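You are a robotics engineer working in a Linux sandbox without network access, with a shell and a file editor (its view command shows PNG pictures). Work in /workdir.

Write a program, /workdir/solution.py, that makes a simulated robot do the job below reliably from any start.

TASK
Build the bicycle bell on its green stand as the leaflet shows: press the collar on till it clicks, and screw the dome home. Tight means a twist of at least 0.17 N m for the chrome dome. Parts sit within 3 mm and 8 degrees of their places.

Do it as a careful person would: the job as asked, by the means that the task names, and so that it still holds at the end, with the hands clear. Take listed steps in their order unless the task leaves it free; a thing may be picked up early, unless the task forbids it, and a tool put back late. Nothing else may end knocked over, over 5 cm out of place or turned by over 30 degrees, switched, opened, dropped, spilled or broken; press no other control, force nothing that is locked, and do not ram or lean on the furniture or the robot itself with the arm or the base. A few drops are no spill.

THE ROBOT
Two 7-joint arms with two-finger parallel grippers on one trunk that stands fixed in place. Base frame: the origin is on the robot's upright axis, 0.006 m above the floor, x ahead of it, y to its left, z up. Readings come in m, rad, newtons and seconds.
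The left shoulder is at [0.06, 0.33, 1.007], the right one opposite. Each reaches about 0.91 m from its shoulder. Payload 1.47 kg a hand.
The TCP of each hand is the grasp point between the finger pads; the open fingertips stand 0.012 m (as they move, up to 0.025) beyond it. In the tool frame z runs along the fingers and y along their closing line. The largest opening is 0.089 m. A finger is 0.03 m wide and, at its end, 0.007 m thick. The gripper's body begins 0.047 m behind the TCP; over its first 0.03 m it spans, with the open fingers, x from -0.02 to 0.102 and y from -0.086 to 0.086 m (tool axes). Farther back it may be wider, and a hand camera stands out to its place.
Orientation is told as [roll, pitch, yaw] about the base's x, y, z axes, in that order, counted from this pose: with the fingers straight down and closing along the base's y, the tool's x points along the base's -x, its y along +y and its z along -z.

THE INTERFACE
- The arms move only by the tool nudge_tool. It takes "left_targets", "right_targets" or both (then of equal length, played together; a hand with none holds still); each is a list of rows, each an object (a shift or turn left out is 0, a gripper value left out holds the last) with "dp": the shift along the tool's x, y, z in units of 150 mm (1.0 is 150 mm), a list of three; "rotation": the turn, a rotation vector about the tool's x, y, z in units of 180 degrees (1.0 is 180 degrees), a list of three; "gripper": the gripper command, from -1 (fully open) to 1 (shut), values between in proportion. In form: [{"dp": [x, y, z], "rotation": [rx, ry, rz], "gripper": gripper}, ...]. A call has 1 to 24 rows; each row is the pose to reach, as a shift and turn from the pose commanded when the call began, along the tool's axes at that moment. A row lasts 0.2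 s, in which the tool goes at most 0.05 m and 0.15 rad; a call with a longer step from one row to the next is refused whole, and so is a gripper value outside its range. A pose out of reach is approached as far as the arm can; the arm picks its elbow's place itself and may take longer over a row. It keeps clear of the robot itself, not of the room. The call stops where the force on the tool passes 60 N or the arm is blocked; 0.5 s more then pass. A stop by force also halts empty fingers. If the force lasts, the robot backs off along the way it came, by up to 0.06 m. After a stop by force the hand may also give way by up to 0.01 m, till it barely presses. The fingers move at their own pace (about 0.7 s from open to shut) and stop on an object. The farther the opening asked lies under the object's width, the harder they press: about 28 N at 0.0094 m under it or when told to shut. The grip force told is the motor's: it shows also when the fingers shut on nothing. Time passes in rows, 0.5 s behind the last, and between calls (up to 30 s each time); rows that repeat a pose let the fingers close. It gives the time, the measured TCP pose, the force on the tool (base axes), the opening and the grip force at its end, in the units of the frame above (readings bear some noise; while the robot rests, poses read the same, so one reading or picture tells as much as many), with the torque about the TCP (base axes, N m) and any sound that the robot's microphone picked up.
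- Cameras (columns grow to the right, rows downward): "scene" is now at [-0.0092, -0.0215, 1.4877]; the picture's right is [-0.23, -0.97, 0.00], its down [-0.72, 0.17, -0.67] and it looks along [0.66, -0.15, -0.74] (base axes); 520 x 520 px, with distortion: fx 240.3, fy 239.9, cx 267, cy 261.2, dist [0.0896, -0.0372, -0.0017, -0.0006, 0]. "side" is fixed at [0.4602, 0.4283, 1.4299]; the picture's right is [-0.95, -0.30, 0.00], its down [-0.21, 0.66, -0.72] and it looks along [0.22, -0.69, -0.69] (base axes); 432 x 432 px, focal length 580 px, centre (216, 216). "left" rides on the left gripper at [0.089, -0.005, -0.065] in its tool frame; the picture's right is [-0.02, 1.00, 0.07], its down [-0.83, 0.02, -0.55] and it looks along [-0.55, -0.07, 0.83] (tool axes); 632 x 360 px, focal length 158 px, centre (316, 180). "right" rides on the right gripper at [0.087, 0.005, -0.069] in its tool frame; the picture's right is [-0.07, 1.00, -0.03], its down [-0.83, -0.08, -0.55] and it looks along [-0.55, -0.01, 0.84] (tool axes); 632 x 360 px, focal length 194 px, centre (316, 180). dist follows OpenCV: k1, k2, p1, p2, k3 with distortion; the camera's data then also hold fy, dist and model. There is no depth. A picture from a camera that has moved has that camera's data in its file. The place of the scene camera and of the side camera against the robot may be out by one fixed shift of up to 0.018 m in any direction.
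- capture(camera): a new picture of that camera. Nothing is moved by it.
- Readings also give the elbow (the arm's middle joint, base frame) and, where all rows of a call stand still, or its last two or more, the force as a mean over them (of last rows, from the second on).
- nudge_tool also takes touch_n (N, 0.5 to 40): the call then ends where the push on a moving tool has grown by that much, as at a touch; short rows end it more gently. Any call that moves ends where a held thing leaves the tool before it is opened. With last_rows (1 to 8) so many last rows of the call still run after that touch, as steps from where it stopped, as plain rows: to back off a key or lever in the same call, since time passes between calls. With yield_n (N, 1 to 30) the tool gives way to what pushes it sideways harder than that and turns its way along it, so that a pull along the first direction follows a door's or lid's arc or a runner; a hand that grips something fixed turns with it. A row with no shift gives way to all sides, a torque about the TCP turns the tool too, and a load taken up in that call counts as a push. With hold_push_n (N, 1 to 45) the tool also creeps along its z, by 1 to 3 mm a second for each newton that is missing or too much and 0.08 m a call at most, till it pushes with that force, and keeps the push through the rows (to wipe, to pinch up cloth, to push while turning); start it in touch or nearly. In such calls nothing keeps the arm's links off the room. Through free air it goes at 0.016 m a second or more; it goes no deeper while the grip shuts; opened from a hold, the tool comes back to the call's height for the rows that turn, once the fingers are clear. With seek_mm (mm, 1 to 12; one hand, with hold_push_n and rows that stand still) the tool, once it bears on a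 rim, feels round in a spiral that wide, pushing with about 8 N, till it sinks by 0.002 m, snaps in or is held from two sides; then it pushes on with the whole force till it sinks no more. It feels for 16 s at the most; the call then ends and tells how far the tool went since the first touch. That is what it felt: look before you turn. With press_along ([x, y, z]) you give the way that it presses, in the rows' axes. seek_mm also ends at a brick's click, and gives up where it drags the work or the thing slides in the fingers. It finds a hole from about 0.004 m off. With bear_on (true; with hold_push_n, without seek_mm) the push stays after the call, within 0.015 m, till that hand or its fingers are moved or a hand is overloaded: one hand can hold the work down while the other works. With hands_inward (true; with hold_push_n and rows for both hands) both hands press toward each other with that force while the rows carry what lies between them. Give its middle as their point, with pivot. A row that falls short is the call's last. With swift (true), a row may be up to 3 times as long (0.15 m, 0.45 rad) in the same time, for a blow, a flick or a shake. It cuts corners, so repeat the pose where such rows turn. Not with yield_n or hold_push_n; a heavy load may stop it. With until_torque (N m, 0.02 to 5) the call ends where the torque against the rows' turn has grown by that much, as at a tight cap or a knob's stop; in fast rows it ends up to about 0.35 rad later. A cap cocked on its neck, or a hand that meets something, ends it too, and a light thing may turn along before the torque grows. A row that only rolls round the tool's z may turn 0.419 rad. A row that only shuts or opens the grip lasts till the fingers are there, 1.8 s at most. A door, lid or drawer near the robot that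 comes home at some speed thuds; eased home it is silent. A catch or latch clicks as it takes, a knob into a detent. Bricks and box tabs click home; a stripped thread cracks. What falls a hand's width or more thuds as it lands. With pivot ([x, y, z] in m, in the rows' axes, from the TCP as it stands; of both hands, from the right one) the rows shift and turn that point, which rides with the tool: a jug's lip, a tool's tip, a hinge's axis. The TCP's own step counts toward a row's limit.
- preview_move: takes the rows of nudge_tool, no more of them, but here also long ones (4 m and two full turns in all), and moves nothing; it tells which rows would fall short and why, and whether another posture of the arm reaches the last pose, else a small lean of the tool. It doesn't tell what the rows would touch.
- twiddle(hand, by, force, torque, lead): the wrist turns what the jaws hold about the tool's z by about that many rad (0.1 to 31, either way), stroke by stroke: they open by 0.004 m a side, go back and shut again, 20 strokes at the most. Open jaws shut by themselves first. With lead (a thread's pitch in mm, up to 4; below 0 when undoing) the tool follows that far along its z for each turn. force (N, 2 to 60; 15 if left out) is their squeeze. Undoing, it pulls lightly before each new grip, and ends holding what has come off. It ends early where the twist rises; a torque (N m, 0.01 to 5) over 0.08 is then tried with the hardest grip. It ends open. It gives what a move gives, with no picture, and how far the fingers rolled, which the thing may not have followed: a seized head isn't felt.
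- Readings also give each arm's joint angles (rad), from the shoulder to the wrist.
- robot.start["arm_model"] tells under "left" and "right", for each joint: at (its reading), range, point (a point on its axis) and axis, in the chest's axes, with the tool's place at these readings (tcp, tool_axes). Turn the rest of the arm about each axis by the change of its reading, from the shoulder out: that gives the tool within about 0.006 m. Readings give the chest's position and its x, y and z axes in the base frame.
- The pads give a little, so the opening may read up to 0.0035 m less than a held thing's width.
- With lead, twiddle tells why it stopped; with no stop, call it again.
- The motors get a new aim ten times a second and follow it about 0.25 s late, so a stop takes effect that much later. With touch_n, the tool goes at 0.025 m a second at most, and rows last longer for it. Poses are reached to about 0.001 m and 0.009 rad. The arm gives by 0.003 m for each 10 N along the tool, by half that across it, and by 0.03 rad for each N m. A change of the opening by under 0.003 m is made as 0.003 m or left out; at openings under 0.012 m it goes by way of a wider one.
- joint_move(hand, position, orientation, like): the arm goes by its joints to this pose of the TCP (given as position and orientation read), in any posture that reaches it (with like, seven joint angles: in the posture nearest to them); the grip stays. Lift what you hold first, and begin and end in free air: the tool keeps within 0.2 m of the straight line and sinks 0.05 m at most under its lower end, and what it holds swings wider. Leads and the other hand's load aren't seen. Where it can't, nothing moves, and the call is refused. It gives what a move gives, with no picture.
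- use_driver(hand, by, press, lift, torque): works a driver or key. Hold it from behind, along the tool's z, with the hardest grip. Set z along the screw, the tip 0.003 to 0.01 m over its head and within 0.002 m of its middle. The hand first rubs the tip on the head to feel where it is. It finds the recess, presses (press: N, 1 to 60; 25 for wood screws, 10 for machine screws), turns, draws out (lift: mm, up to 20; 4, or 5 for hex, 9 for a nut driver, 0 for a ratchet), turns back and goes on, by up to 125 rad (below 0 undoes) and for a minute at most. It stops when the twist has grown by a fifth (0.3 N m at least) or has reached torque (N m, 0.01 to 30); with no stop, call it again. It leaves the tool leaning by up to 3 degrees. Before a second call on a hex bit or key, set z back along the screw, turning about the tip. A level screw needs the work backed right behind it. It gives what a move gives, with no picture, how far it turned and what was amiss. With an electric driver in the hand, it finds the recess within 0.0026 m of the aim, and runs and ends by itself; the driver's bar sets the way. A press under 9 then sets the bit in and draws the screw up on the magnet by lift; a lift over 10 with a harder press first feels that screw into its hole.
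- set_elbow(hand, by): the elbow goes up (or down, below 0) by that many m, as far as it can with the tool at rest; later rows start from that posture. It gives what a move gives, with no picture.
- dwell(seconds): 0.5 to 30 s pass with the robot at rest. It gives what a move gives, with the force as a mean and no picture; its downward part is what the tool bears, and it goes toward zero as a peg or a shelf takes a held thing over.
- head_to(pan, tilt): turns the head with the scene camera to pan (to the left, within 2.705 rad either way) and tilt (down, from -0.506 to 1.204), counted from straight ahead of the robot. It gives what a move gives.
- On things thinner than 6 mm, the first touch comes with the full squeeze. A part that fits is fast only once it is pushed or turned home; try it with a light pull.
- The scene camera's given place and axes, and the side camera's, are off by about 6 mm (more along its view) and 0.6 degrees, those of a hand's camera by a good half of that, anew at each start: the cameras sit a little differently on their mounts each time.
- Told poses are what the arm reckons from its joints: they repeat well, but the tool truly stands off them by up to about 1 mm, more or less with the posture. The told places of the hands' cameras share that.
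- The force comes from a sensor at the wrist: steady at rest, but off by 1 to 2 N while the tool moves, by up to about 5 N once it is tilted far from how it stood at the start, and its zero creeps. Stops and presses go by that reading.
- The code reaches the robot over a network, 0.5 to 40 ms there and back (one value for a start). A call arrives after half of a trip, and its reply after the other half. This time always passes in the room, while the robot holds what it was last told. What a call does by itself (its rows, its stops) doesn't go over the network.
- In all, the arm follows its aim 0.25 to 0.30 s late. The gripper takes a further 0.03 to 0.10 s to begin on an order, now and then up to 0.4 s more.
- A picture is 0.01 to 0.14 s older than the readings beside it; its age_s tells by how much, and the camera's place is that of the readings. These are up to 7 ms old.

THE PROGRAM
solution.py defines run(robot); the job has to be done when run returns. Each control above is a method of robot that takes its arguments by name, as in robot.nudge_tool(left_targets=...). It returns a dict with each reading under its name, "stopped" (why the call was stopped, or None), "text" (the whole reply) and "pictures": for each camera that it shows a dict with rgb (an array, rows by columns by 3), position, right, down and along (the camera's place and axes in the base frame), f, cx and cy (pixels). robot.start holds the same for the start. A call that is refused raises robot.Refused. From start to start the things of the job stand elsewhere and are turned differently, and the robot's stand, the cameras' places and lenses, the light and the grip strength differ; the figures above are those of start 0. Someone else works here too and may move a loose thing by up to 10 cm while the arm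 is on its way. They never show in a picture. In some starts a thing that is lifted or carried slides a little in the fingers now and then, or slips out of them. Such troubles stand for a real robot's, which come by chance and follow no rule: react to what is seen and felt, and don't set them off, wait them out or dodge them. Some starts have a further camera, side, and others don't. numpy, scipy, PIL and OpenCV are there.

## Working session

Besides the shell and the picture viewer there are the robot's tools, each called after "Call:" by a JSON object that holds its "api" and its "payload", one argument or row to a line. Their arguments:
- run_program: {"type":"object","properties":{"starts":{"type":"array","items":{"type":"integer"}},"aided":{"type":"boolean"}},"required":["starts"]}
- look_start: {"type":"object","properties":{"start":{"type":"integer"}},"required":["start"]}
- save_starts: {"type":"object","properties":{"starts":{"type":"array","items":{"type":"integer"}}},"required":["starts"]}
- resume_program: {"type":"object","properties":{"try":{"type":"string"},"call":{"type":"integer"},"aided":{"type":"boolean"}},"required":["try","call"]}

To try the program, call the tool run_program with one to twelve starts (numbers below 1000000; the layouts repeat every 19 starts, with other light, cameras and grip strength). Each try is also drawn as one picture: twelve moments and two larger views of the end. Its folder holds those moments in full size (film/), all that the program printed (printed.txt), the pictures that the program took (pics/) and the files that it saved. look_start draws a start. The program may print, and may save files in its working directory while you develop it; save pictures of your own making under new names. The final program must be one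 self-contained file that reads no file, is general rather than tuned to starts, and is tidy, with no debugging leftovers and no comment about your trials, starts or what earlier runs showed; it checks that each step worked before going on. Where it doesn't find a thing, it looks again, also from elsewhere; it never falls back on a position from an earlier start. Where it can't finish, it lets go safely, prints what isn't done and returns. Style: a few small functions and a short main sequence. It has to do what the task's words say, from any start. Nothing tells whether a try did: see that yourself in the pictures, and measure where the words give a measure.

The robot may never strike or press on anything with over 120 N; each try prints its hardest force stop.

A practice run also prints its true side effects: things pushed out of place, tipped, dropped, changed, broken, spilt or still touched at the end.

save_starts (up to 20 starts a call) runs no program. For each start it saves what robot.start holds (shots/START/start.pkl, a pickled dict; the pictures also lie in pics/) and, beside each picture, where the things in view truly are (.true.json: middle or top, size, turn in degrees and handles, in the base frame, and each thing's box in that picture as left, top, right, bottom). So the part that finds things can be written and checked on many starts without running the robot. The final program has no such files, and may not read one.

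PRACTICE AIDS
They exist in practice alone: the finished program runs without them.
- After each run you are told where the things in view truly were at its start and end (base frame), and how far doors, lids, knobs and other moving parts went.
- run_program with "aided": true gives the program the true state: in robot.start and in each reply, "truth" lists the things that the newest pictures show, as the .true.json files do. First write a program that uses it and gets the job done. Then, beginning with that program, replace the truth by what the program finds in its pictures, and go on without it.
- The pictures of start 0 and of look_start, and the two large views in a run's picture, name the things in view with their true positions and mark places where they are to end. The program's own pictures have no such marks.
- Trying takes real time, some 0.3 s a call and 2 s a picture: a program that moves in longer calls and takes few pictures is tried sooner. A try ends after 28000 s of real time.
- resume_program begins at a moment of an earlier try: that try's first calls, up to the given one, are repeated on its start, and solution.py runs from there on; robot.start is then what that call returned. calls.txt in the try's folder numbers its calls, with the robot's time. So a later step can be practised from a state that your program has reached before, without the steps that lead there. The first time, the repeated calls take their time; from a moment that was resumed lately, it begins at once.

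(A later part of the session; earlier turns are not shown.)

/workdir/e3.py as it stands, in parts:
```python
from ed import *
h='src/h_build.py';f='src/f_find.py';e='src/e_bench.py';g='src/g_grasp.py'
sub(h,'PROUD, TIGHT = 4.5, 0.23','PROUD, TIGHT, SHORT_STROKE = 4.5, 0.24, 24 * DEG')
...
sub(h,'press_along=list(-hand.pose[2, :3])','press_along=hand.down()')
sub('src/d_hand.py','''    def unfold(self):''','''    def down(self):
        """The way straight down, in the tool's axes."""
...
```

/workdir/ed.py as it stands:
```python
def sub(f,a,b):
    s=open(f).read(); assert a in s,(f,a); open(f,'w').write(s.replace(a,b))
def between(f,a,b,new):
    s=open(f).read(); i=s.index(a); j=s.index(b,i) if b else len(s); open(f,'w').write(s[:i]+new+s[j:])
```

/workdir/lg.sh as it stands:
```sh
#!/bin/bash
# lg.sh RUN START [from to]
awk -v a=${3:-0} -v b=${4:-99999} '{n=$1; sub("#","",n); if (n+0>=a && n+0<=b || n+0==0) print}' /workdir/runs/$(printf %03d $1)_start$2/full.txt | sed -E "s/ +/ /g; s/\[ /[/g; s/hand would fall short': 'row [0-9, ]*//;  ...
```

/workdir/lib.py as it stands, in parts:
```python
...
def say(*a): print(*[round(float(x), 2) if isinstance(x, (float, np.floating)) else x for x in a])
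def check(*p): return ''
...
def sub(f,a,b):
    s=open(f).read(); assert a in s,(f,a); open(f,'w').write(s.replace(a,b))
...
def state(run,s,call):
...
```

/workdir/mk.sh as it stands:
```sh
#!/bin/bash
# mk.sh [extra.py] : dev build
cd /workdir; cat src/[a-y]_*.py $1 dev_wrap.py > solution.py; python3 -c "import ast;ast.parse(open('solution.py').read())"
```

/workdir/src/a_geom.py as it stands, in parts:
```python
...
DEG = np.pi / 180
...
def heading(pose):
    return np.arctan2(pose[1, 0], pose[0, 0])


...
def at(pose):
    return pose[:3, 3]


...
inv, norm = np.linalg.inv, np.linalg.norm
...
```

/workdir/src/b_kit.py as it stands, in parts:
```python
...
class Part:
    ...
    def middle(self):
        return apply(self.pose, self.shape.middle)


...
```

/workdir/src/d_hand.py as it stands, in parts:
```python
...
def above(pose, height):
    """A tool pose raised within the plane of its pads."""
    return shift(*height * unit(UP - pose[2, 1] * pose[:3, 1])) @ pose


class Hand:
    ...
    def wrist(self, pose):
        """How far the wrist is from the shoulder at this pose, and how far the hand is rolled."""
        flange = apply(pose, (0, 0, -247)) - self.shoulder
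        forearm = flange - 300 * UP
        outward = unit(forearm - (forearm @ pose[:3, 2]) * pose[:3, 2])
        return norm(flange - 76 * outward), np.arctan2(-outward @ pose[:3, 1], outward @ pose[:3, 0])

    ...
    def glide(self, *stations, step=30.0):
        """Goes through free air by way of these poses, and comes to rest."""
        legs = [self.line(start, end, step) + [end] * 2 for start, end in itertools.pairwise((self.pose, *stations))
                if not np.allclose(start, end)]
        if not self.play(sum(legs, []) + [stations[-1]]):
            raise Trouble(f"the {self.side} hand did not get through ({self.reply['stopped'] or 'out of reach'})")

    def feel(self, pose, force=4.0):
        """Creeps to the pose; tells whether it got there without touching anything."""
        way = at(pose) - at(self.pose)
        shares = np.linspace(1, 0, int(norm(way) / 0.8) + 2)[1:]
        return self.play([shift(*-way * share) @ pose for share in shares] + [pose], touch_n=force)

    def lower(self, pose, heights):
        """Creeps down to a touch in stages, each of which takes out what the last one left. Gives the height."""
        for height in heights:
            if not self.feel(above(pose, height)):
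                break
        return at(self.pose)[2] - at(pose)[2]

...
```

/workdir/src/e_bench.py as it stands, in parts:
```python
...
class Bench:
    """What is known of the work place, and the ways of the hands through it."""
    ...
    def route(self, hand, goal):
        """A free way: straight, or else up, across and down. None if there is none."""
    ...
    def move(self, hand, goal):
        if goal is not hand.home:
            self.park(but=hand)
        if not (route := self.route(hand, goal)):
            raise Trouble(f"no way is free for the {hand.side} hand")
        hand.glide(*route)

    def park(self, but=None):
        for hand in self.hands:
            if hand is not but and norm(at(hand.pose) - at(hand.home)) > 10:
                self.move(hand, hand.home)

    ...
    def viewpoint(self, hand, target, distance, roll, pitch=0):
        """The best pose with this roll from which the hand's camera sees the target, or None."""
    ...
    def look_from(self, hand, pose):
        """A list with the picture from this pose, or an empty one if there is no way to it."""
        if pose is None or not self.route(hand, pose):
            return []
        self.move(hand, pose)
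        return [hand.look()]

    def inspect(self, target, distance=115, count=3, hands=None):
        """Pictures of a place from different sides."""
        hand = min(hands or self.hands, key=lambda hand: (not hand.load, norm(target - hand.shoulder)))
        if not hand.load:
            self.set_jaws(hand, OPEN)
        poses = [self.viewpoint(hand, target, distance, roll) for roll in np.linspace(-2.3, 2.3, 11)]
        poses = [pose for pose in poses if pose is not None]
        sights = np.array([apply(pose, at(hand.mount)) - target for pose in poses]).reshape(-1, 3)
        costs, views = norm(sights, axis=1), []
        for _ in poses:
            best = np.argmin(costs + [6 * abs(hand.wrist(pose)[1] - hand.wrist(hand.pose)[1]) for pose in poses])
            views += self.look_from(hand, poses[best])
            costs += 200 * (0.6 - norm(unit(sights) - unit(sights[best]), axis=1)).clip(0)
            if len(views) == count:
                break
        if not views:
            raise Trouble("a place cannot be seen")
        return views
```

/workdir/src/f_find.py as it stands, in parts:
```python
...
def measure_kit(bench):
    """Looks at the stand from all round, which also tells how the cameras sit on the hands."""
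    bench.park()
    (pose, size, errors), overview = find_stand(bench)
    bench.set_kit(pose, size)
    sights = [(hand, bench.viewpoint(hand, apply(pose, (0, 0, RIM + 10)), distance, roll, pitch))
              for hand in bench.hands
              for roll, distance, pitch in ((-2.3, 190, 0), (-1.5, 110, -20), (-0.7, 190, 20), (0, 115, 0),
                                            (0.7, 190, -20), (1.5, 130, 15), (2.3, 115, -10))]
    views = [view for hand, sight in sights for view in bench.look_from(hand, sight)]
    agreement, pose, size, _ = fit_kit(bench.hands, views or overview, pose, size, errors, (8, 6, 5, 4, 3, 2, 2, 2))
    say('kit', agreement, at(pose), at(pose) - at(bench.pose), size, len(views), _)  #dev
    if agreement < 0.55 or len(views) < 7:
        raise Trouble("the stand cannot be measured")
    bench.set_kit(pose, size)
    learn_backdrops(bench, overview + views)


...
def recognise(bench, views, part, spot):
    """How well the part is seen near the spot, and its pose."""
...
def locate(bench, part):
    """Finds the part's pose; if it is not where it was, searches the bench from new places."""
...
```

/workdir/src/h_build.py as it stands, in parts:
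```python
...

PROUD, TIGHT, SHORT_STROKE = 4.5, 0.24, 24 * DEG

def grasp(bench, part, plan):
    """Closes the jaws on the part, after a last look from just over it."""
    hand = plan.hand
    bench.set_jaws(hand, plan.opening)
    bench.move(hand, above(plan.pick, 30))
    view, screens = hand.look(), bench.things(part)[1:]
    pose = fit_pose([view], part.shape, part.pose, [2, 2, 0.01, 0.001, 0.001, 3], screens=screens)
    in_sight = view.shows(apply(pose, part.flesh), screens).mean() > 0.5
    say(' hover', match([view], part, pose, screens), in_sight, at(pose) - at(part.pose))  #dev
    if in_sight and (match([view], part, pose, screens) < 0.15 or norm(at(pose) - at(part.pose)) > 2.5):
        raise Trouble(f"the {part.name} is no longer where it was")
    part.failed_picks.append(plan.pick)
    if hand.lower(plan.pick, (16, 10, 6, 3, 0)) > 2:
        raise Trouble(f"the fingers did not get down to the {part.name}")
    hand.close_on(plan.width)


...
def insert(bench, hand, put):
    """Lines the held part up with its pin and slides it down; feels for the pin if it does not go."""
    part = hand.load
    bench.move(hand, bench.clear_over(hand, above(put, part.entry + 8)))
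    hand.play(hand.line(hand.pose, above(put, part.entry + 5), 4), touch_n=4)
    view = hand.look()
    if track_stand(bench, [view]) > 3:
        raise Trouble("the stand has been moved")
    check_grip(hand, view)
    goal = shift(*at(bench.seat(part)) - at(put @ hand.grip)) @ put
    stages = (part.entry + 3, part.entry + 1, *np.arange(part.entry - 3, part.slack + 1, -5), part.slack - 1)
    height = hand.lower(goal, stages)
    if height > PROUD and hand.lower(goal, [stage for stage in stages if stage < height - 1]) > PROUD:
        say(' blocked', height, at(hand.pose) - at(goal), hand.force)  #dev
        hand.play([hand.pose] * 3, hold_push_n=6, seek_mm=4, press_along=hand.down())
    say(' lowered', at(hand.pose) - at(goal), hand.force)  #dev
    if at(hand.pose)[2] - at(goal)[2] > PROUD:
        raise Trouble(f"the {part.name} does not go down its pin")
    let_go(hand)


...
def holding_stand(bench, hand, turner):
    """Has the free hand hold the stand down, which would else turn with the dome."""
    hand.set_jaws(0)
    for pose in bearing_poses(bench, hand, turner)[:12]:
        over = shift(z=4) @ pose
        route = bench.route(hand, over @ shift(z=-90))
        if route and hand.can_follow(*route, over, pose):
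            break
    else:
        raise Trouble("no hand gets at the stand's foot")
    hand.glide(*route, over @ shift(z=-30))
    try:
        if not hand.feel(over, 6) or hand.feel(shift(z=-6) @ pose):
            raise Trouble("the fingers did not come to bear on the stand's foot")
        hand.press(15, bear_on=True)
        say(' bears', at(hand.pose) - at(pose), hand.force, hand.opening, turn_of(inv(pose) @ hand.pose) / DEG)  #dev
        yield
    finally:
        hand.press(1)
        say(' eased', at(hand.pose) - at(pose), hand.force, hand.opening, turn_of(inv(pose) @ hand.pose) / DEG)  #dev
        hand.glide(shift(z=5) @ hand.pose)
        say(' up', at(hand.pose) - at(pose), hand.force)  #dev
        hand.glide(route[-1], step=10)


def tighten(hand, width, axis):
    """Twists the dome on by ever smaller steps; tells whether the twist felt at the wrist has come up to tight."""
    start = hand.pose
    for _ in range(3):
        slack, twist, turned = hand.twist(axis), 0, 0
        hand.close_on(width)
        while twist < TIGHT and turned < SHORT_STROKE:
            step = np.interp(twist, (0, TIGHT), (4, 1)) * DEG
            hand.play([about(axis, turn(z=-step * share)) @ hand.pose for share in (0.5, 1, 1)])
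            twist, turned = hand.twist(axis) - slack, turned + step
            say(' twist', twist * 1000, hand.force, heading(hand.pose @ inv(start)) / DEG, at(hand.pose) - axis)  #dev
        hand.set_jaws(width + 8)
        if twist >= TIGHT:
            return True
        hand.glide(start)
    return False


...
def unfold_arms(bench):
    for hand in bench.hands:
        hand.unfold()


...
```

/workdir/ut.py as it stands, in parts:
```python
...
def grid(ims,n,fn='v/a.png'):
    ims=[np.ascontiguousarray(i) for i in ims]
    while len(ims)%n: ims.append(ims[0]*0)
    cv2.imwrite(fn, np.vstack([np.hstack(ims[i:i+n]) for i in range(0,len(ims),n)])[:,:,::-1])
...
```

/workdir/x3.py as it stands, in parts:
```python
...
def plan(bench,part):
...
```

```bash
cd /workdir && W=200 ./lg.sh 25 4 310 345;  W=200 ./lg.sh 25 4 385 400; W=200 ./lg.sh 25 4 770 800 | grep -v "still press"; echo; W=170 ./lg.sh 25 12 400 730 | grep -v "touch \|still press\|closed"
```

```text
Trouble: the spring slipped out of the fingers
#312 plan ring left FIT w 14.22 28.22 tilt [6. 6.] ends 1 at [-18. 0. 81.] yaw 30 grip [5. -0. 25.] room 1.03
#316 hover 0.5 True [0.63 0.26 0. ]
 #321 nudge_tool row 6: touch c {} 
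Trouble: the fingers did not get down to the ring
#336 confirm ring 0.6 [145.5 -49.4 8.7] lean 0 | true d [-0.2 0.8 0.3] tilt 0
#339 plan ring left FIT w 14.22 28.22 tilt [6. 6.] ends 1 at [-18. 0. 81.] yaw 30 grip [5. -0. 25.] room 0.94
#342 hover 0.45 True [0.65 -0.06 -0. ]
 #345 nudge_tool row 6: touch c {} 
Trouble: the fingers did not get down to the ring
Trouble: the fingers did not get down to the ring
Trouble: the dome is no longer where it was
Trouble: no way is free for the right hand
The bell is built.
Trouble: the spring slipped out of the fingers
Trouble: the fingers did not get down to the ring
Trouble: the fingers did not get down to the ring
Trouble: the fingers did not get down to the ring
#385 confirm ring 0.57 [145.6 -49.4 8.7] lean 0 | true d [-0.2 0.9 0.3] tilt 0
#388 plan ring left FIT w 14.22 28.22 tilt [-7. -7.] ends 1 at [-18. 0. 81.] yaw -150 grip [-9. 0. 25.] room 0.98
#391 hover 0.55 True [1.23 0.43 -0. ]
#397 closed 14.3 14.22 [-0.2 -0.1 -0.3]
#398 lifted 14.3 [0.2 -0.1 0.3]
Trouble: the dome is no longer where it was
Trouble: no way is free for the right hand
The bell is built.
Trouble: the spring slipped out of the fingers
Trouble: the fingers did not get down to the ring
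Trouble: the fingers did not get down to the ring
Trouble: the fingers did not get down to the ring
Trouble: the dome is no longer where it was
 #770 nudge_tool row 7: the torque grew by the amount asked; the commanded pose is n {} 
#770 stroke 844.18 [-0.7 -0.1 0. ] -70.0 -43.47
#773 bearing [(29, (-32, -30, 62, 80)), (29, (-32, -15, 62, 80)), (27, (-32, -30, 56, 80)), (25, (0, -30, 68, 60))]
 #779 nudge_tool row 8: touch {} 
#780 bears [0.2 1.29 1.45] [-8.6 -6.8 15.4] 0.0 [-0.87 0.1 0.15]
#781 closed 61.1 62.63 [-3.2 0.5 0.9]
#782 twist 78.9 [-3.1 0.2 0.8] -3.78 [-0.1 -0.39 97.4 ]
#783 twist 98.51 [-3.2 0.5 0.8] -6.66 [-0.1 -0.49 97.4 ]
#784 twist 118.53 [-3.2 0.3 0.9] -9.46 [-0.1 -0.49 97.4 ]
#785 twist 138.28 [-3.1 0.2 0.7] -11.81 [-0.1 -0.59 97.4 ]
#786 twist 159.55 [-1.3 -1.9 0.3] -14.16 [-0.1 -0.59 97.4 ]
#787 twist 159.49 [-1.5 -2.5 0.7] -16.4 [-0.1 -0.59 97.4 ]
#788 twist 189.57 [-1.4 -2.7 0.6] -18.17 [-0.1 -0.59 97.4 ]
#789 twist 169.62 [-1.3 -2.6 0.3] -19.89 [-0.1 -0.59 97.3 ]
#790 twist 179.44 [-1.4 -2.8 0.6] -21.67 [-0.1 -0.69 97.3 ]
#791 twist 420.18 [-0.9 -3.4 0.1] -22.99 [-0.2 -0.69 97.3 ]
#793 eased [0.2 1.09 1.55] [-0.4 -0.9 1.7] 0.0 [0.04 -0.03 0.02]
#794 up [-0.5 0.69 5.55] [-1.5 -1.4 -1.3]
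Trouble: no way is free for the right hand
The bell is built.

Trouble: a place cannot be seen
#404 stand 0.51 1 [0.15 -0.3 ] -0.25
#404 lever [-0.39 -0.28 -0.55] 1.28
#404 spinner [-0.02 -0.4 -1.98] -1.01
#404 review collar [0.47 0.37 0.27 0.18 0.12] [0.41 -0.27 -0.57] -0.73 [1.2 -0.3 72.6] lean 0 | true d [0. -0.3 1.5] tilt 0
 #417 nudge_tool {'heard': 'snap'} 
#417 pressed 30 False [-0.69 0.53 -1.02]
#430 stand 0.45 1 [-2.01 -0.86] 0.3
#430 lever [-0.9 -0.36 -0.55] 0.59
#430 spinner [-0.14 -0.97 -1.98] -0.33
#430 review collar [0.38 0.3 0.22 0.14 0.14] [-0.17 -0.96 -0.62] -0.74 [1.2 -3.1 72.6] lean 0 | true d [-0.2 -0.9 0.6] tilt 0
#439 confirm dome 0.58 [234.7 -71.5 -11.5] lean 0 | true d [0.4 -1.8 5.7] tilt 14
#440 plan dome right FIT w 55.6 69.6 tilt [-0. -0.] ends 0 at [-0. -0. 66.] yaw 83 grip [0. 0. 22.] room 1.64
#444 hover 0.5 True [-0.21 0.89 0. ]
#451 lifted 54.8 [-0.1 -0.4 -0.7]
#457 stand 0.58 1 [-1.05 -0.84] 0.2
#457 in hand [0.35 0.35 0.29 0.28 0.14 0.12] [-0.39 -0.06 -0.31]
#457 held [1. -2. 89.] lean 1 | true d [2. -0.3 5.1] tilt 14
#463 lowered [0.08 0.38 0.26] [-1.3 -0.8 4.3]
#476 stand 0.48 1 [-0.51 0.1 ] -0.67
#476 lever [-0.76 -0.13 -0.55] 0.95
#476 review dome [0.54 0.51 0.44 0.29 0.18 0.14 0.13] [0.19 -0.6 0.85] 0.95 [2.2 -2.9 67.1] lean 0 | true d [1.5 -0. 3.1] tilt 7
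#483 stroke 838.93 [2.2 2.5 -0.6] 10.0 -90.36
 #488 nudge_tool row 2: the torque grew by the amount asked; the commanded pose is {} 
#488 stroke 840.43 [0. 0.7 0. ] 10.0 -2.4
#492 bearing [(24, (-32, 30, 68, -80)), (24, (-32, 45, 68, -80)), (24, (0, 30, 68, -80)), (22, (-32, 30, 62, -80))]
#499 bears [0.34 -0.53 -0.46] [-5.9 1.5 13.9] 0.0 [0.72 -0.04 0.15]
#501 twist 41.42 [-1.8 -1.3 2. ] -3.95 [-0.65 0.32 90.9 ]
#502 twist 60.6 [-2.2 -2.2 1.3] -7.28 [-0.05 0.22 90.8 ]
#503 twist -19.02 [-0.6 -1.9 1.6] -10.89 [-0.35 0.52 90.9 ]
#504 twist 61.02 [-1.8 -2.5 2.3] -14.45 [-0.25 0.22 91. ]
#505 twist 60.58 [-0.7 -2. 2. ] -17.77 [-0.25 0.12 91.3 ]
#506 twist 61.1 [-0.5 -1.9 2. ] -21.1 [-0.55 0.12 91.5 ]
#507 twist 60.62 [0.2 -2. 1.6] -24.25 [-0.35 0.42 91.5 ]
#511 twist 31.42 [-2.1 -1. 1.3] -3.95 [0.25 0.82 91.1 ]
#512 twist 49.62 [-1.2 -2.4 1.8] -7.56 [-0.15 -0.58 90.8 ]
#513 twist 60.11 [-1.1 -2.7 2.3] -11.0 [-0.05 0.02 91.7 ]
#514 twist 30.1 [-0.3 -1.6 1.7] -14.16 [-0.05 0.22 91.5 ]
#515 twist 48.42 [-1.2 -2.4 2.3] -18.17 [0.25 -0.78 91.5 ]
#516 twist 78.37 [-0.8 -3.2 3.1] -21.26 [0.25 -0.98 91.5 ]
#517 twist 39.67 [0.3 -1.3 2.9] -24.36 [0.05 0.72 92.1 ]
#521 twist 60.02 [-1. -2.7 1.4] -4.07 [-0.15 -0.18 90.8 ]
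#522 twist 39.93 [-0.9 -2.3 1.6] -6.93 [-0.05 0.02 90.9 ]
#523 twist 29.48 [-0.8 -2.8 1.6] -10.89 [0.15 0.12 91.2 ]
#524 twist 31.87 [-0.6 -2.8 2.3] -14.28 [-0.65 0.42 91.5 ]
#525 twist 31.55 [-0.6 -2.3 2.4] -18.06 [-0.65 0.42 91.4 ]
#526 twist 41.49 [0. -2.6 2.5] -21.67 [-0.65 0.42 91.2 ]
#527 twist 30.97 [-0.7 -2.5 1.8] -25.05 [-0.35 0.42 91.3 ]
#530 eased [0.04 0.17 0.74] [-0.5 -1.4 0.4] 0.0 [-0.27 0.01 0.17]
#531 up [-0.06 0.27 5.34] [-0.4 -1.6 0.1]
#546 stand 0.56 22 [4.61 4.34] -2.43
#546 lever [-0.37 -0.2 -0.55] -2.1
#546 review dome [0.33 0.27 0.21 0.16 0.13 0.12 0.11] [0.01 -0.93 -0.66] 0.21 [-1.2 2. 65.6] lean 1 | true d [-4.9 -8.9 -2.4] tilt 30
#555 confirm dome 0.53 [3. -0.5 61. ] lean 0 | true d [-3. -4.5 2.2] tilt 30
#556 plan dome right FIT w 55.6 64.6 tilt [-0. -0.] ends 0 at [0. -0. 66.] yaw 98 grip [0. -0. 22.] room 1.21
#560 hover 0.46 True [0.51 1.64 -0. ]
#567 caught [2.2 1.1 -4.9] [0.3 -0.3 -0.2]
Trouble: the dome is caught
#586 confirm dome 0.53 [2.2 -0. 63.4] lean 23 | true d [-1. -1.8 0.6] tilt 30
#587 plan dome right FIT w 55.6 69.6 tilt [4. 0.] ends 0 at [0. 0. 66.] yaw -97 grip [0. -0. 22.] room 2.92
#591 hover 0.63 True [-0.25 -0.3 0. ]
#598 lifted 56.4 [0.1 0.1 -0.4]
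#603 stand 0.61 1 [-0.11 0.22] 0.73
#603 in hand [0.42 0.13 0.32 0.33 0.32 0.2 ] [0.13 0.09 0.05]
#603 held [-1.9 1.9 90.7] lean 1 | true d [0.2 -1.5 1.5] tilt 8
#609 lowered [0.02 0.25 3.94] [0. -0.5 0.8]
#621 stand 0.57 1 [-0.14 -0.63] -0.39
#621 lever [-0.36 -0.24 -0.55] -3.81
#621 review dome [0.62 0.57 0.48 0.26 0.22 0.17 0.14] [0.51 0.04 0.6 ] 0.66 [-1.7 2.2 66.8] lean 1 | true d [0.1 -0.7 1.3] tilt 0
#628 stroke 839.63 [0.7 0.8 2.3] 30.0 -89.77
#633 stroke 839.33 [2.3 -0.1 1.3] 20.0 -90.28
#638 stroke 839.53 [0.8 0.7 3. ] 30.0 -89.77
#643 stroke 838.13 [0.9 0.1 -2.2] -20.0 -89.71
#648 stroke 838.23 [0.3 0.7 2.4] 10.0 -89.77
#653 stroke 838.53 [1.7 2. 1.9] 20.0 -90.17
#658 stroke 837.83 [3.5 1.5 0.7] 30.0 -90.11
#663 stroke 837.43 [3. -0.3 1.7] 30.0 -90.05
#668 stroke 836.93 [1.8 1.4 0.8] 20.0 -90.05
#673 stroke 837.23 [1.8 -1.6 3.8] 20.0 -89.59
 #678 nudge_tool row 4: the torque grew by the amount asked; the commanded pose is {} 
#678 stroke 837.53 [0.5 -0.5 -0.2] 10.0 -19.41
#681 bearing [(21, (-32, 30, 62, -80)), (21, (-32, 15, 62, -80)), (20, (0, 30, 62, -80)), (20, (0, 15, 62, -80))]
#688 bears [0.49 -1.13 -0.67] [-6.8 1.9 15.1] 0.0 [1.26 -0.02 0.24]
#690 twist 70.29 [-0.9 -2.7 1.3] -4.01 [-0.47 -0.9 88.4 ]
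#691 twist 100.48 [-0.9 -2.9 1.2] -6.93 [-0.47 -0.8 88.4 ]
#692 twist 111.15 [1.2 -1. 0.8] -9.8 [-0.47 -0.7 88.3 ]
#693 twist 121.3 [1.5 -1.2 1.3] -12.21 [-0.47 -0.6 88.3 ]
#694 twist 131.22 [2. -0.8 1.5] -14.51 [-0.47 -0.5 88.3 ]
#695 twist 150.77 [2.1 -0.5 1.5] -17.14 [-0.17 -0.4 88.3 ]
#696 twist 160.71 [2. -0.4 1.6] -19.03 [-0.17 -0.4 88.3 ]
#697 twist 160.64 [2.2 -0.8 1.4] -21.04 [-0.17 -0.3 88.3 ]
#698 twist 240.49 [2. -0.7 1.7] -23.1 [-0.07 -0.3 88.3 ]
#700 eased [-0.41 0.07 0.43] [-0.5 -1.7 -0.1] 0.0 [0.16 0.08 0.3 ]
#701 up [0.39 -0.13 5.63] [-0.8 -1.8 0.1]
#716 stand 0.53 1 [1.47 -0.82] -3.24
#716 lever [0.04 -0.24 -0.55] -2.97
#716 review dome [0.61 0.47 0.29 0.24 0.17 0.13 0.13] [0.45 -0.03 -1.34] -0.32 [-0.7 3.5 64.9] lean 2 | true d [0.7 -0.7 1.2] tilt 0
The bell is built.
```

```bash
cd /workdir && grep -h " kit " runs/025_start*/full.txt | sed -E 's/ +/ /g' | cut -c1-100; python3 - <<'EOF'
from ed import *
f='src/e_bench.py'
sub(f,'''        if pose is None or not self.route(hand, pose):''','''        self.park(but=hand)
        if pose is None or not self.route(hand, pose):''')
sub(f,'''    def inspect(self, target, distance=115, count=3, hands=None):
        """Pictures of a place from different sides."""
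        hand = min(hands or self.hands, key=lambda hand: (not hand.load, norm(target - hand.shoulder)))
''','''    def inspect(self, target, distance=115, count=3, hands=None, pitch=0):
        """Pictures of a place from different sides."""
        hand = min(hands or self.hands, key=lambda hand: (not hand.load, norm(target - hand.shoulder)))
        self.park(but=hand)
''')
sub(f,"self.viewpoint(hand, target, distance, roll) for roll in np.linspace","self.viewpoint(hand, target, distance, roll, pitch) for roll in np.linspace")
f='src/h_build.py'
sub(f,'''        hand.glide(route[-1], step=10)
''','''        hand.glide(route[-1], step=10)
        hand.glide(*route[::-1], hand.home)
''')
sub(f,"step = np.interp(twist, (0, TIGHT), (4, 1)) * DEG","step = np.interp(twist, (0, TIGHT), (1.5, 0.5)) * DEG")
sub(f,"PROUD, TIGHT, SHORT_STROKE = 4.5, 0.24,","PROUD, TIGHT, SHORT_STROKE = 4.5, 0.25,")
sub(f,'''    if hand.lower(plan.pick, (16, 10, 6, 3, 0)) > 2:
''','''    if hand.lower(plan.pick, (16, 10, 6, 3, 0)) > 2:
        say(' stopped', at(hand.pose) - at(plan.pick), hand.force, hand.free_force, hand.wrist(plan.pick), hand.reply[hand.side + "_joint angles"])  #dev
''')
EOF
cat > t27.py <<'EOF'
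import os;os.environ['OMP_NUM_THREADS']=os.environ['OPENBLAS_NUM_THREADS']='1'
from lib import *
b,V=state(25,4,316);p=b.parts[5]
for c in (316,342,367,391):
    v=[v for v in V if v.r['call']>=c-1][0];print(v.r['call'],v.r['joints'],v.hand.wrist(v.tool),heading(inv(b.pose)@v.tool)/DEG)
W=[[v for v in V if v.r['call']>=c-1][0] for c in (316,342)]
grid([v.rgb for v in W],2)
EOF
python3 t27.py
```

```text
#39 kit 0.66 [ 688.41 -121.61 747.59] [-0.47 -0.42 1.45] 1.05 7 [ 1.19 -4.52 -1.35 -0.08 -0.2 -0.29 
#39 kit 0.68 [ 697.3 -157.76 754.46] [0.04 0.11 0.49] 1.01 7 [ 1.64 -5.23 -1.18 0.07 -0.23 -0.27 -0.
#39 kit 0.56 [658.16 -82.32 750.23] [-1.95 -0.59 1.58] 0.94 7 [ 3.74 1.88 3.06 -0.17 0.08 0.23 -0.01
#39 kit 0.63 [ 630.33 -137.3 744.61] [-1.49 0.07 0.29] 1.05 7 [-0.64 -0.07 6.01 0.2 -0.26 -0.14 -0.0
#39 kit 0.72 [715.09 91.19 747.88] [-0.24 1.35 0.64] 1.06 7 [-1.36 -0.67 -5.63 0.28 0.25 0.19 -0.09 
#39 kit 0.66 [679.42 29.31 744.26] [-0.71 -0.56 0.9 ] 0.93 7 [ 2.22 0.85 4.01 0.39 -0.18 0.32 0.04 -
#39 kit 0.67 [ 705.55 -223.48 754.56] [0.07 0.03 0.97] 0.92 7 [ 1.08 -0. -0.12 0.16 -0.39 -0.07 -0.0
#39 kit 0.63 [646.62 121.9 748.9 ] [-1.24 0.05 1.05] 1.03 7 [-1.21 0.25 0.03 -0.25 -0.01 -0.17 -0.18
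316 [0.422, 1.211, 0.344, 0.651, -0.312, 1.215, -0.194] (np.float64(642.825444728217), np.float64(0.2960233232191094)) 30.00095693449379
342 [0.457, 1.21, 0.305, 0.641, -0.325, 1.22, 0.358] (np.float64(643.3876207287569), np.float64(-0.27395309403087337)) 60.29232143214646
366 [0.429, 1.203, 0.337, 0.663, -0.333, 1.204, 0.07] (np.float64(642.4846601639942), np.float64(0.0283698855180651)) 44.251752027164244
391 [0.478, 1.201, 0.138, 0.642, -0.082, 1.213, 2.602] (np.float64(644.277313323929), np.float64(-2.55622363553074)) -165.1945459442769
```

View /workdir/v/a.png

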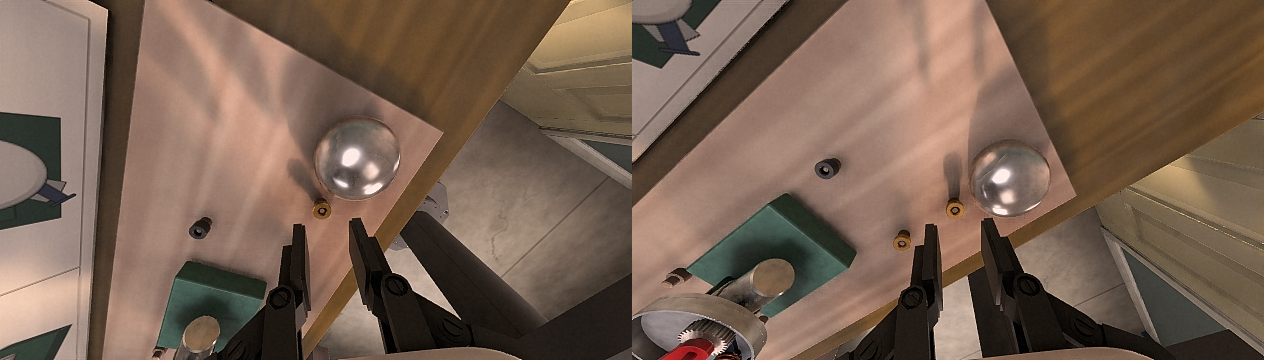

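```bash
cd /workdir && python3 - <<'EOF'
from ed import *
f='src/d_hand.py'
sub(f,'''        """Creeps down to a touch in stages, each of which takes out what the last one left. Gives the height."""
        for height in heights:
            if not self.feel(above(pose, height)):
''','''        """Creeps down in stages, until the same touch is felt twice. Gives the height that is left."""
        for height in heights:
            if not any(self.feel(above(pose, height)) for _ in range(2)):
''')
f='src/h_build.py'
sub(f,'''    height = hand.lower(goal, stages)
    if height > PROUD and hand.lower(goal, [stage for stage in stages if stage < height - 1]) > PROUD:
        say(' blocked', height, at''','''    if hand.lower(goal, stages) > PROUD:
        say(' blocked', at''')
f='src/f_find.py'
sub(f,"if agreement < 0.55 or len(views) < 7:","if agreement < 0.55 or len(views) < 9:")
EOF
cat > /tmp/x.py <<'EOF'

def run(robot):
    bench=Bench(robot);unfold_arms(bench);measure_kit(bench);d=bench.parts[7];locate(bench,d)
    for pitch in (-20,-35):
        W=bench.inspect(d.middle(),pitch=pitch);q,T=recognise(bench,W,d,d.middle());say('confirm dome',pitch,len(W),q,check(d,T))
EOF
./mk.sh /tmp/x.py;  grep -h " kit " runs/022_start*/full.txt | sed -E 's/ +/ /g' | cut -c1-70
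```

```text
#61 kit 0.71 [698.7 -23.98 753.41] [-0.47 0.21 -0.05] 0.97 14 [ 0.28 -
#61 kit 0.71 [ 636.54 -175.02 754.72] [-1.75 -0.03 0.51] 1.06 14 [-1.6
#61 kit 0.63 [ 638. -200.67 760.37] [-0.77 -0.24 0.89] 0.91 14 [ 2.56 
#61 kit 0.69 [675.21 125.01 748.23] [-1.68 -0.34 0.32] 0.99 14 [-0.81 
#61 kit 0.69 [714.67 90.73 747.85] [-0.88 0.77 0.65] 1.06 14 [-1.52 -0
#61 kit 0.72 [ 652.87 -168.6 762.08] [-1.4 -0.09 -0.54] 1.01 14 [ 1.36
#61 kit 0.64 [ 705.53 -223.3 754.48] [-0.25 0.22 0.88] 0.92 14 [ 1.19 
#61 kit 0.7 [639.95 178.87 760.23] [-1.96 -0.23 0.87] 0.97 14 [-2.12 -
```

Call:
{"api": "run_program", "payload": {
  "starts": [12,31,4,17,33],
  "aided": true
}}

```text
start 12: the program ran to its end; ended at 217 s after 109 calls; force stops 0; side effects: none; picture: runs/026_start12/film.png
truly, at the start (base frame, m): thumb lever middle [0.511, 0.084, 0.748], turned -107.0 degrees; lever spring middle [0.663, -0.002, 0.754], turned -177.0 degrees; cog middle [0.61, -0.006, 0.76], turned -20.0 degrees; spinner middle [0.552, -0.23, 0.748], turned 84.0 degrees; striker ring middle [0.625, -0.169, 0.76], turned 101.0 degrees; striker ring middle [0.631, -0.216, 0.76], turned -81.0 degrees; collar middle [0.682, -0.16, 0.754], turned 152.0 degrees; chrome dome middle [0.618, -0.322, 0.755], turned -138.0 degrees; black lock nut middle [0.543, 0.213, 0.759], turned -84.0 degrees; lock washer middle [0.527, 0.268, 0.76], turned -84.0 degrees; hub cone middle [0.604, 0.22, 0.761], turned -84.0 degrees; snap ring middle [0.586, 0.295, 0.76], turned -84.0 degrees; driver middle [0.676, 0.238, 0.762], turned -84.0 degrees; hub sprocket middle [0.558, 0.385, 0.76], turned -84.0 degrees; ball cage middle [0.67, 0.321, 0.76], turned -84.0 degrees; bell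 base middle [0.657, -0.083, 0.793], turned -83.0 degrees
truly, at the end (base frame, m): thumb lever middle [0.511, 0.084, 0.748], turned -107.0 degrees; lever spring middle [0.663, -0.002, 0.754], turned -177.0 degrees; cog middle [0.61, -0.006, 0.76], turned -20.0 degrees; spinner middle [0.552, -0.23, 0.748], turned 84.0 degrees; striker ring middle [0.625, -0.169, 0.76], turned 101.0 degrees; striker ring middle [0.631, -0.216, 0.76], turned -81.0 degrees; collar middle [0.682, -0.16, 0.754], turned 152.0 degrees; chrome dome middle [0.618, -0.322, 0.755], turned -138.0 degrees; bell base middle [0.657, -0.083, 0.793], turned -83.0 degrees; bicycle bell board middle [0.653, -0.083, 0.75], turned -83.0 degrees; black lock nut middle [0.543, 0.213, 0.759], turned -84.0 degrees; lock washer middle [0.527, 0.268, 0.76], turned -84.0 degrees; hub cone middle [0.604, 0.22, 0.761], turned -84.0 degrees; snap ring middle [0.586, 0.295, 0.76], turned -84.0 degrees; leaflet middle [0.865, -0.076, 0.875], turned -84.0 degrees; hub sprocket middle [0.558, 0.385, 0.76], turned -84.0 degrees

start 31: the program ran to its end; ended at 217 s after 109 calls; force stops 0; side effects: none; picture: runs/026_start31/film.png
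truly, at the start (base frame, m): thumb lever middle [0.511, 0.084, 0.748], turned -107.0 degrees; lever spring middle [0.663, -0.002, 0.754], turned -177.0 degrees; cog middle [0.61, -0.006, 0.76], turned -20.0 degrees; spinner middle [0.552, -0.23, 0.748], turned 84.0 degrees; striker ring middle [0.625, -0.169, 0.76], turned 101.0 degrees; striker ring middle [0.631, -0.216, 0.76], turned -81.0 degrees; collar middle [0.682, -0.16, 0.754], turned 152.0 degrees; chrome dome middle [0.618, -0.321, 0.756], turned -138.0 degrees; black lock nut middle [0.543, 0.213, 0.759], turned -84.0 degrees; lock washer middle [0.527, 0.268, 0.76], turned -84.0 degrees; hub cone middle [0.604, 0.22, 0.761], turned -84.0 degrees; bell base middle [0.657, -0.083, 0.793], turned -83.0 degrees; snap ring middle [0.586, 0.295, 0.76], turned -84.0 degrees; bicycle bell board middle [0.653, -0.083, 0.75], turned -83.0 degrees; driver middle [0.676, 0.238, 0.762], turned -84.0 degrees; hub sprocket middle [0.558, 0.385, 0.76], turned -84.0 degrees
truly, at the end (base frame, m): thumb lever middle [0.511, 0.084, 0.748], turned -107.0 degrees; lever spring middle [0.663, -0.002, 0.754], turned -177.0 degrees; cog middle [0.61, -0.006, 0.76], turned -20.0 degrees; spinner middle [0.552, -0.23, 0.748], turned 84.0 degrees; striker ring middle [0.625, -0.169, 0.76], turned 101.0 degrees; striker ring middle [0.631, -0.216, 0.76], turned -81.0 degrees; collar middle [0.682, -0.16, 0.754], turned 152.0 degrees; chrome dome middle [0.618, -0.321, 0.756], turned -138.0 degrees; bell base middle [0.657, -0.083, 0.793], turned -83.0 degrees; bicycle bell board middle [0.653, -0.083, 0.75], turned -83.0 degrees; lock washer middle [0.527, 0.268, 0.76], turned -84.0 degrees; black lock nut middle [0.543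, 0.213, 0.759], turned -84.0 degrees; leaflet middle [0.865, -0.076, 0.875], turned -84.0 degrees; hub cone middle [0.604, 0.22, 0.761], turned -84.0 degrees; snap ring middle [0.586, 0.295, 0.76], turned -84.0 degrees; hub sprocket middle [0.558, 0.385, 0.76], turned -84.0 degrees

start 4: the program ran to its end; ended at 211 s after 108 calls; force stops 0; side effects: none; picture: runs/026_start4/film.png
truly, at the start (base frame, m): thumb lever middle [0.7, 0.312, 0.759], turned 133.0 degrees; lever spring middle [0.73, 0.189, 0.759], turned 99.0 degrees; cog middle [0.651, 0.171, 0.759], turned 166.0 degrees; spinner middle [0.636, 0.074, 0.759], turned 175.0 degrees; striker ring middle [0.687, -0.009, 0.759], turned 112.0 degrees; striker ring middle [0.699, -0.061, 0.759], turned -68.0 degrees; collar middle [0.766, 0.009, 0.758], turned -77.0 degrees; chrome dome middle [0.69, -0.134, 0.76], turned 172.0 degrees; black lock nut middle [0.571, 0.385, 0.754], turned -77.0 degrees; lock washer middle [0.55, 0.434, 0.755], turned -77.0 degrees; hub cone middle [0.627, 0.398, 0.756], turned -77.0 degrees; snap ring middle [0.602, 0.465, 0.755], turned -77.0 degrees; driver middle [0.692, 0.422, 0.757], turned -77.0 degrees; bell base middle [0.712, 0.091, 0.796], turned -77.0 degrees; hub sprocket middle [0.566, 0.546, 0.755], turned -77.0 degrees; bicycle bell board middle [0.709, 0.09, 0.748], turned -77.0 degrees
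truly, at the end (base frame, m): thumb lever middle [0.7, 0.312, 0.759], turned 133.0 degrees; lever spring middle [0.73, 0.189, 0.759], turned 99.0 degrees; cog middle [0.651, 0.171, 0.759], turned 166.0 degrees; spinner middle [0.636, 0.074, 0.759], turned 175.0 degrees; striker ring middle [0.687, -0.009, 0.759], turned 112.0 degrees; striker ring middle [0.699, -0.061, 0.759], turned -68.0 degrees; collar middle [0.766, 0.009, 0.758], turned -77.0 degrees; chrome dome middle [0.716, -0.105, 0.76], turned 171.0 degrees; bell base middle [0.712, 0.091, 0.796], turned -77.0 degrees; bicycle bell board middle [0.709, 0.09, 0.748], turned -77.0 degrees; black lock nut middle [0.571, 0.385, 0.754], turned -77.0 degrees; lock washer middle [0.55, 0.434, 0.755], turned -77.0 degrees; hub cone middle [0.627, 0.398, 0.756], turned -77.0 degrees; leaflet middle [0.922, 0.138, 0.866], turned -77.0 degrees; snap ring middle [0.602, 0.465, 0.755], turned -77.0 degrees; hub sprocket middle [0.566, 0.546, 0.755], turned -77.0 degrees

start 17: the program ran to its end; ended at 211 s after 108 calls; force stops 0; side effects: none; picture: runs/026_start17/film.png
truly, at the start (base frame, m): thumb lever middle [0.551, -0.139, 0.755], turned 172.0 degrees; lever spring middle [0.676, -0.001, 0.754], turned 122.0 degrees; cog middle [0.605, -0.002, 0.754], turned -99.0 degrees; spinner middle [0.641, 0.151, 0.74], turned 166.0 degrees; striker ring middle [0.604, -0.164, 0.754], turned -96.0 degrees; striker ring middle [0.605, -0.211, 0.754], turned -86.0 degrees; chrome dome middle [0.659, -0.313, 0.75], turned -142.0 degrees; bell base middle [0.643, -0.082, 0.787], turned -89.0 degrees; bicycle bell board middle [0.64, -0.082, 0.745], turned -89.0 degrees; black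 lock nut middle [0.566, 0.214, 0.754], turned -89.0 degrees; lock washer middle [0.555, 0.27, 0.755], turned -89.0 degrees; hub cone middle [0.627, 0.215, 0.755], turned -89.0 degrees
truly, at the end (base frame, m): thumb lever middle [0.551, -0.139, 0.755], turned 172.0 degrees; lever spring middle [0.676, -0.001, 0.754], turned 122.0 degrees; cog middle [0.605, -0.002, 0.754], turned -99.0 degrees; spinner middle [0.641, 0.151, 0.74], turned 166.0 degrees; striker ring middle [0.604, -0.164, 0.754], turned -96.0 degrees; striker ring middle [0.605, -0.211, 0.754], turned -86.0 degrees; collar middle [0.684, -0.142, 0.748], turned 154.0 degrees; chrome dome middle [0.659, -0.313, 0.75], turned -142.0 degrees; bell base middle [0.643, -0.082, 0.787], turned -89.0 degrees; bicycle bell board middle [0.64, -0.082, 0.745], turned -89.0 degrees; leaflet middle [0.859, -0.068, 0.867], turned -87.0 degrees; lock washer middle [0.555, 0.27, 0.755], turned -89.0 degrees; black lock nut middle [0.566, 0.214, 0.754], turned -89.0 degrees; snap ring middle [0.616, 0.291, 0.755], turned -89.0 degrees; hub cone middle [0.627, 0.215, 0.755], turned -89.0 degrees; hub sprocket middle [0.596, 0.382, 0.754], turned -89.0 degrees

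start 33: the program ran to its end; ended at 220 s after 108 calls; force stops 0; side effects: none; picture: runs/026_start33/film.png
truly, at the start (base frame, m): thumb lever middle [0.687, 0.083, 0.756], turned -114.0 degrees; lever spring middle [0.673, -0.049, 0.755], turned 4.0 degrees; cog middle [0.593, -0.043, 0.755], turned -177.0 degrees; spinner middle [0.659, 0.019, 0.756], turned 46.0 degrees; striker ring middle [0.576, -0.225, 0.755], turned 82.0 degrees; striker ring middle [0.573, -0.279, 0.755], turned 70.0 degrees; collar middle [0.656, -0.23, 0.755], turned -94.0 degrees; chrome dome middle [0.562, -0.38, 0.753], turned 15.0 degrees; bell base middle [0.629, -0.137, 0.792], turned -94.0 degrees; bicycle bell board middle [0.625, -0.137, 0.745], turned -94.0 degrees; black lock nut middle [0.571, 0.169, 0.752], turned -94.0 degrees; lock washer middle [0.564, 0.225, 0.753], turned -94.0 degrees; hub cone middle [0.632, 0.165, 0.754], turned -94.0 degrees
truly, at the end (base frame, m): thumb lever middle [0.687, 0.083, 0.756], turned -114.0 degrees; lever spring middle [0.673, -0.049, 0.755], turned 4.0 degrees; cog middle [0.593, -0.043, 0.755], turned -177.0 degrees; spinner middle [0.659, 0.019, 0.756], turned 46.0 degrees; striker ring middle [0.576, -0.225, 0.755], turned 82.0 degrees; striker ring middle [0.573, -0.279, 0.755], turned 70.0 degrees; collar middle [0.656, -0.23, 0.755], turned -94.0 degrees; chrome dome middle [0.562, -0.38, 0.753], turned 15.0 degrees; bell base middle [0.629, -0.137, 0.792], turned -94.0 degrees; bicycle bell board middle [0.625, -0.137, 0.745], turned -94.0 degrees; lock washer middle [0.564, 0.225, 0.753], turned -94.0 degrees; black lock nut middle [0.571, 0.169, 0.752], turned -94.0 degrees; hub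 cone middle [0.632, 0.165, 0.754], turned -94.0 degrees; snap ring middle [0.627, 0.241, 0.753], turned -94.0 degrees; leaflet middle [0.842, -0.146, 0.863], turned -93.0 degrees; hub sprocket middle [0.615, 0.334, 0.753], turned -94.0 degrees
```

```bash
cd /workdir && for s in 12 31 4 17 33; do echo == $s; grep -h " kit \|dome\|Trouble\|Error" runs/026_start$s/full.txt | sed -E 's/ +/ /g' | cut -c1-110; done
```

```text
== 12
#61 kit 0.64 [658.08 -82.14 749.53] [-2.08 -0.37 0.76] 0.94 14 [ 3.34 1.64 2.91 -0.18 0.22 0.04 -0.13 0.12 -0.
#81 search dome [0.55] [230.3 -67.3 -4.9] lean 18 | true d [-1.4 0.2 0.2] tilt 14
#91 confirm dome 0.49 [230.4 -67.8 -4.9] lean 20 | true d [-0.6 0.8 0.4] tilt 14
#100 confirm dome -20 3 0.7 [230.7 -68. -5.1] lean 15 | true d [-0.7 0.3 0.3] tilt 14
#109 confirm dome -35 3 0.72 [230.9 -68. -5.3] lean 12 | true d [-0.5 -0.1 0.3] tilt 14
== 31
#61 kit 0.74 [657.68 -82.8 750.11] [-0.85 -0.29 0.52] 0.94 14 [-2.66 -0.75 0.69 0.33 0.08 0.08 0.13 0.26 -0.38
#81 search dome [0.68] [228.8 -67.8 -4.5] lean 14 | true d [ 0.3 -0.5 0.1] tilt 15
#91 confirm dome 0.58 [229.1 -67.7 -4.6] lean 13 | true d [-0. -0.3 0.2] tilt 15
#100 confirm dome -20 3 0.62 [228.9 -67.8 -4.6] lean 15 | true d [ 0.2 -0.2 0.2] tilt 15
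#109 confirm dome -35 3 0.75 [229. -67.8 -4.4] lean 15 | true d [ 0.3 -0.1 0. ] tilt 15
== 4
#61 kit 0.7 [714.7 90.7 747.66] [-0.85 0.72 0.28] 1.06 14 [-1.36 -0.66 -5.54 0.27 0.26 0.21 -0.47 -0.6 -0.31 -
#80 search dome [0.54] [214.1 -72.1 -0. ] lean 0 | true d [-1.5 -0.2 0.4] tilt 0
#90 confirm dome 0.47 [191.3 -41.5 -0. ] lean 0 | true d [-0.4 -0.2 0.4] tilt 0
#99 confirm dome -20 3 0.37 [191.5 -41.6 -0.1] lean 3 | true d [-0.2 0.6 0.5] tilt 0
#108 confirm dome -35 3 0.39 [191.6 -41.4 0.1] lean 2 | true d [-0.2 0.1 0.3] tilt 0
== 17
#61 kit 0.64 [645.09 -81.98 743.38] [-1.85 -0.6 0.87] 0.94 14 [ 3.39 -2.84 -3.17 0.12 -0.46 0.57 0.31 -0.59 -0
#80 search dome [0.47] [226.6 8.8 -4.3] lean 17 | true d [ 0. -2.1 0.8] tilt 14
#90 confirm dome 0.49 [230. 9. -4.5] lean 15 | true d [1.1 0.7 0.9] tilt 14
#99 confirm dome -20 3 0.53 [229. 8.5 -4.8] lean 14 | true d [ 0.6 -0.1 1.2] tilt 14
#108 confirm dome -35 3 0.54 [229.5 9.9 -4.4] lean 14 | true d [-0.4 0.1 0.8] tilt 14
== 33
#61 kit 0.68 [ 629.76 -137.43 744.72] [-1.57 0.05 0.35] 1.05 14 [-0.83 -1.7 7.5 0.18 0.04 0.02 0.07 -0.08 0.03
#80 search dome [0.6] [242.1 -52. -3.2] lean 21 | true d [-0.2 0.1 0.3] tilt 20
#90 confirm dome 0.44 [242.1 -51.7 -3. ] lean 24 | true d [-0.2 0.8 0.5] tilt 20
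#99 confirm dome -20 3 0.67 [242.6 -52. -3.1] lean 21 | true d [-0.2 0.6 0.2] tilt 20
#108 confirm dome -35 3 0.7 [242.3 -51.6 -2.5] lean 20 | true d [-0.3 0.2 -0.4] tilt 20
```

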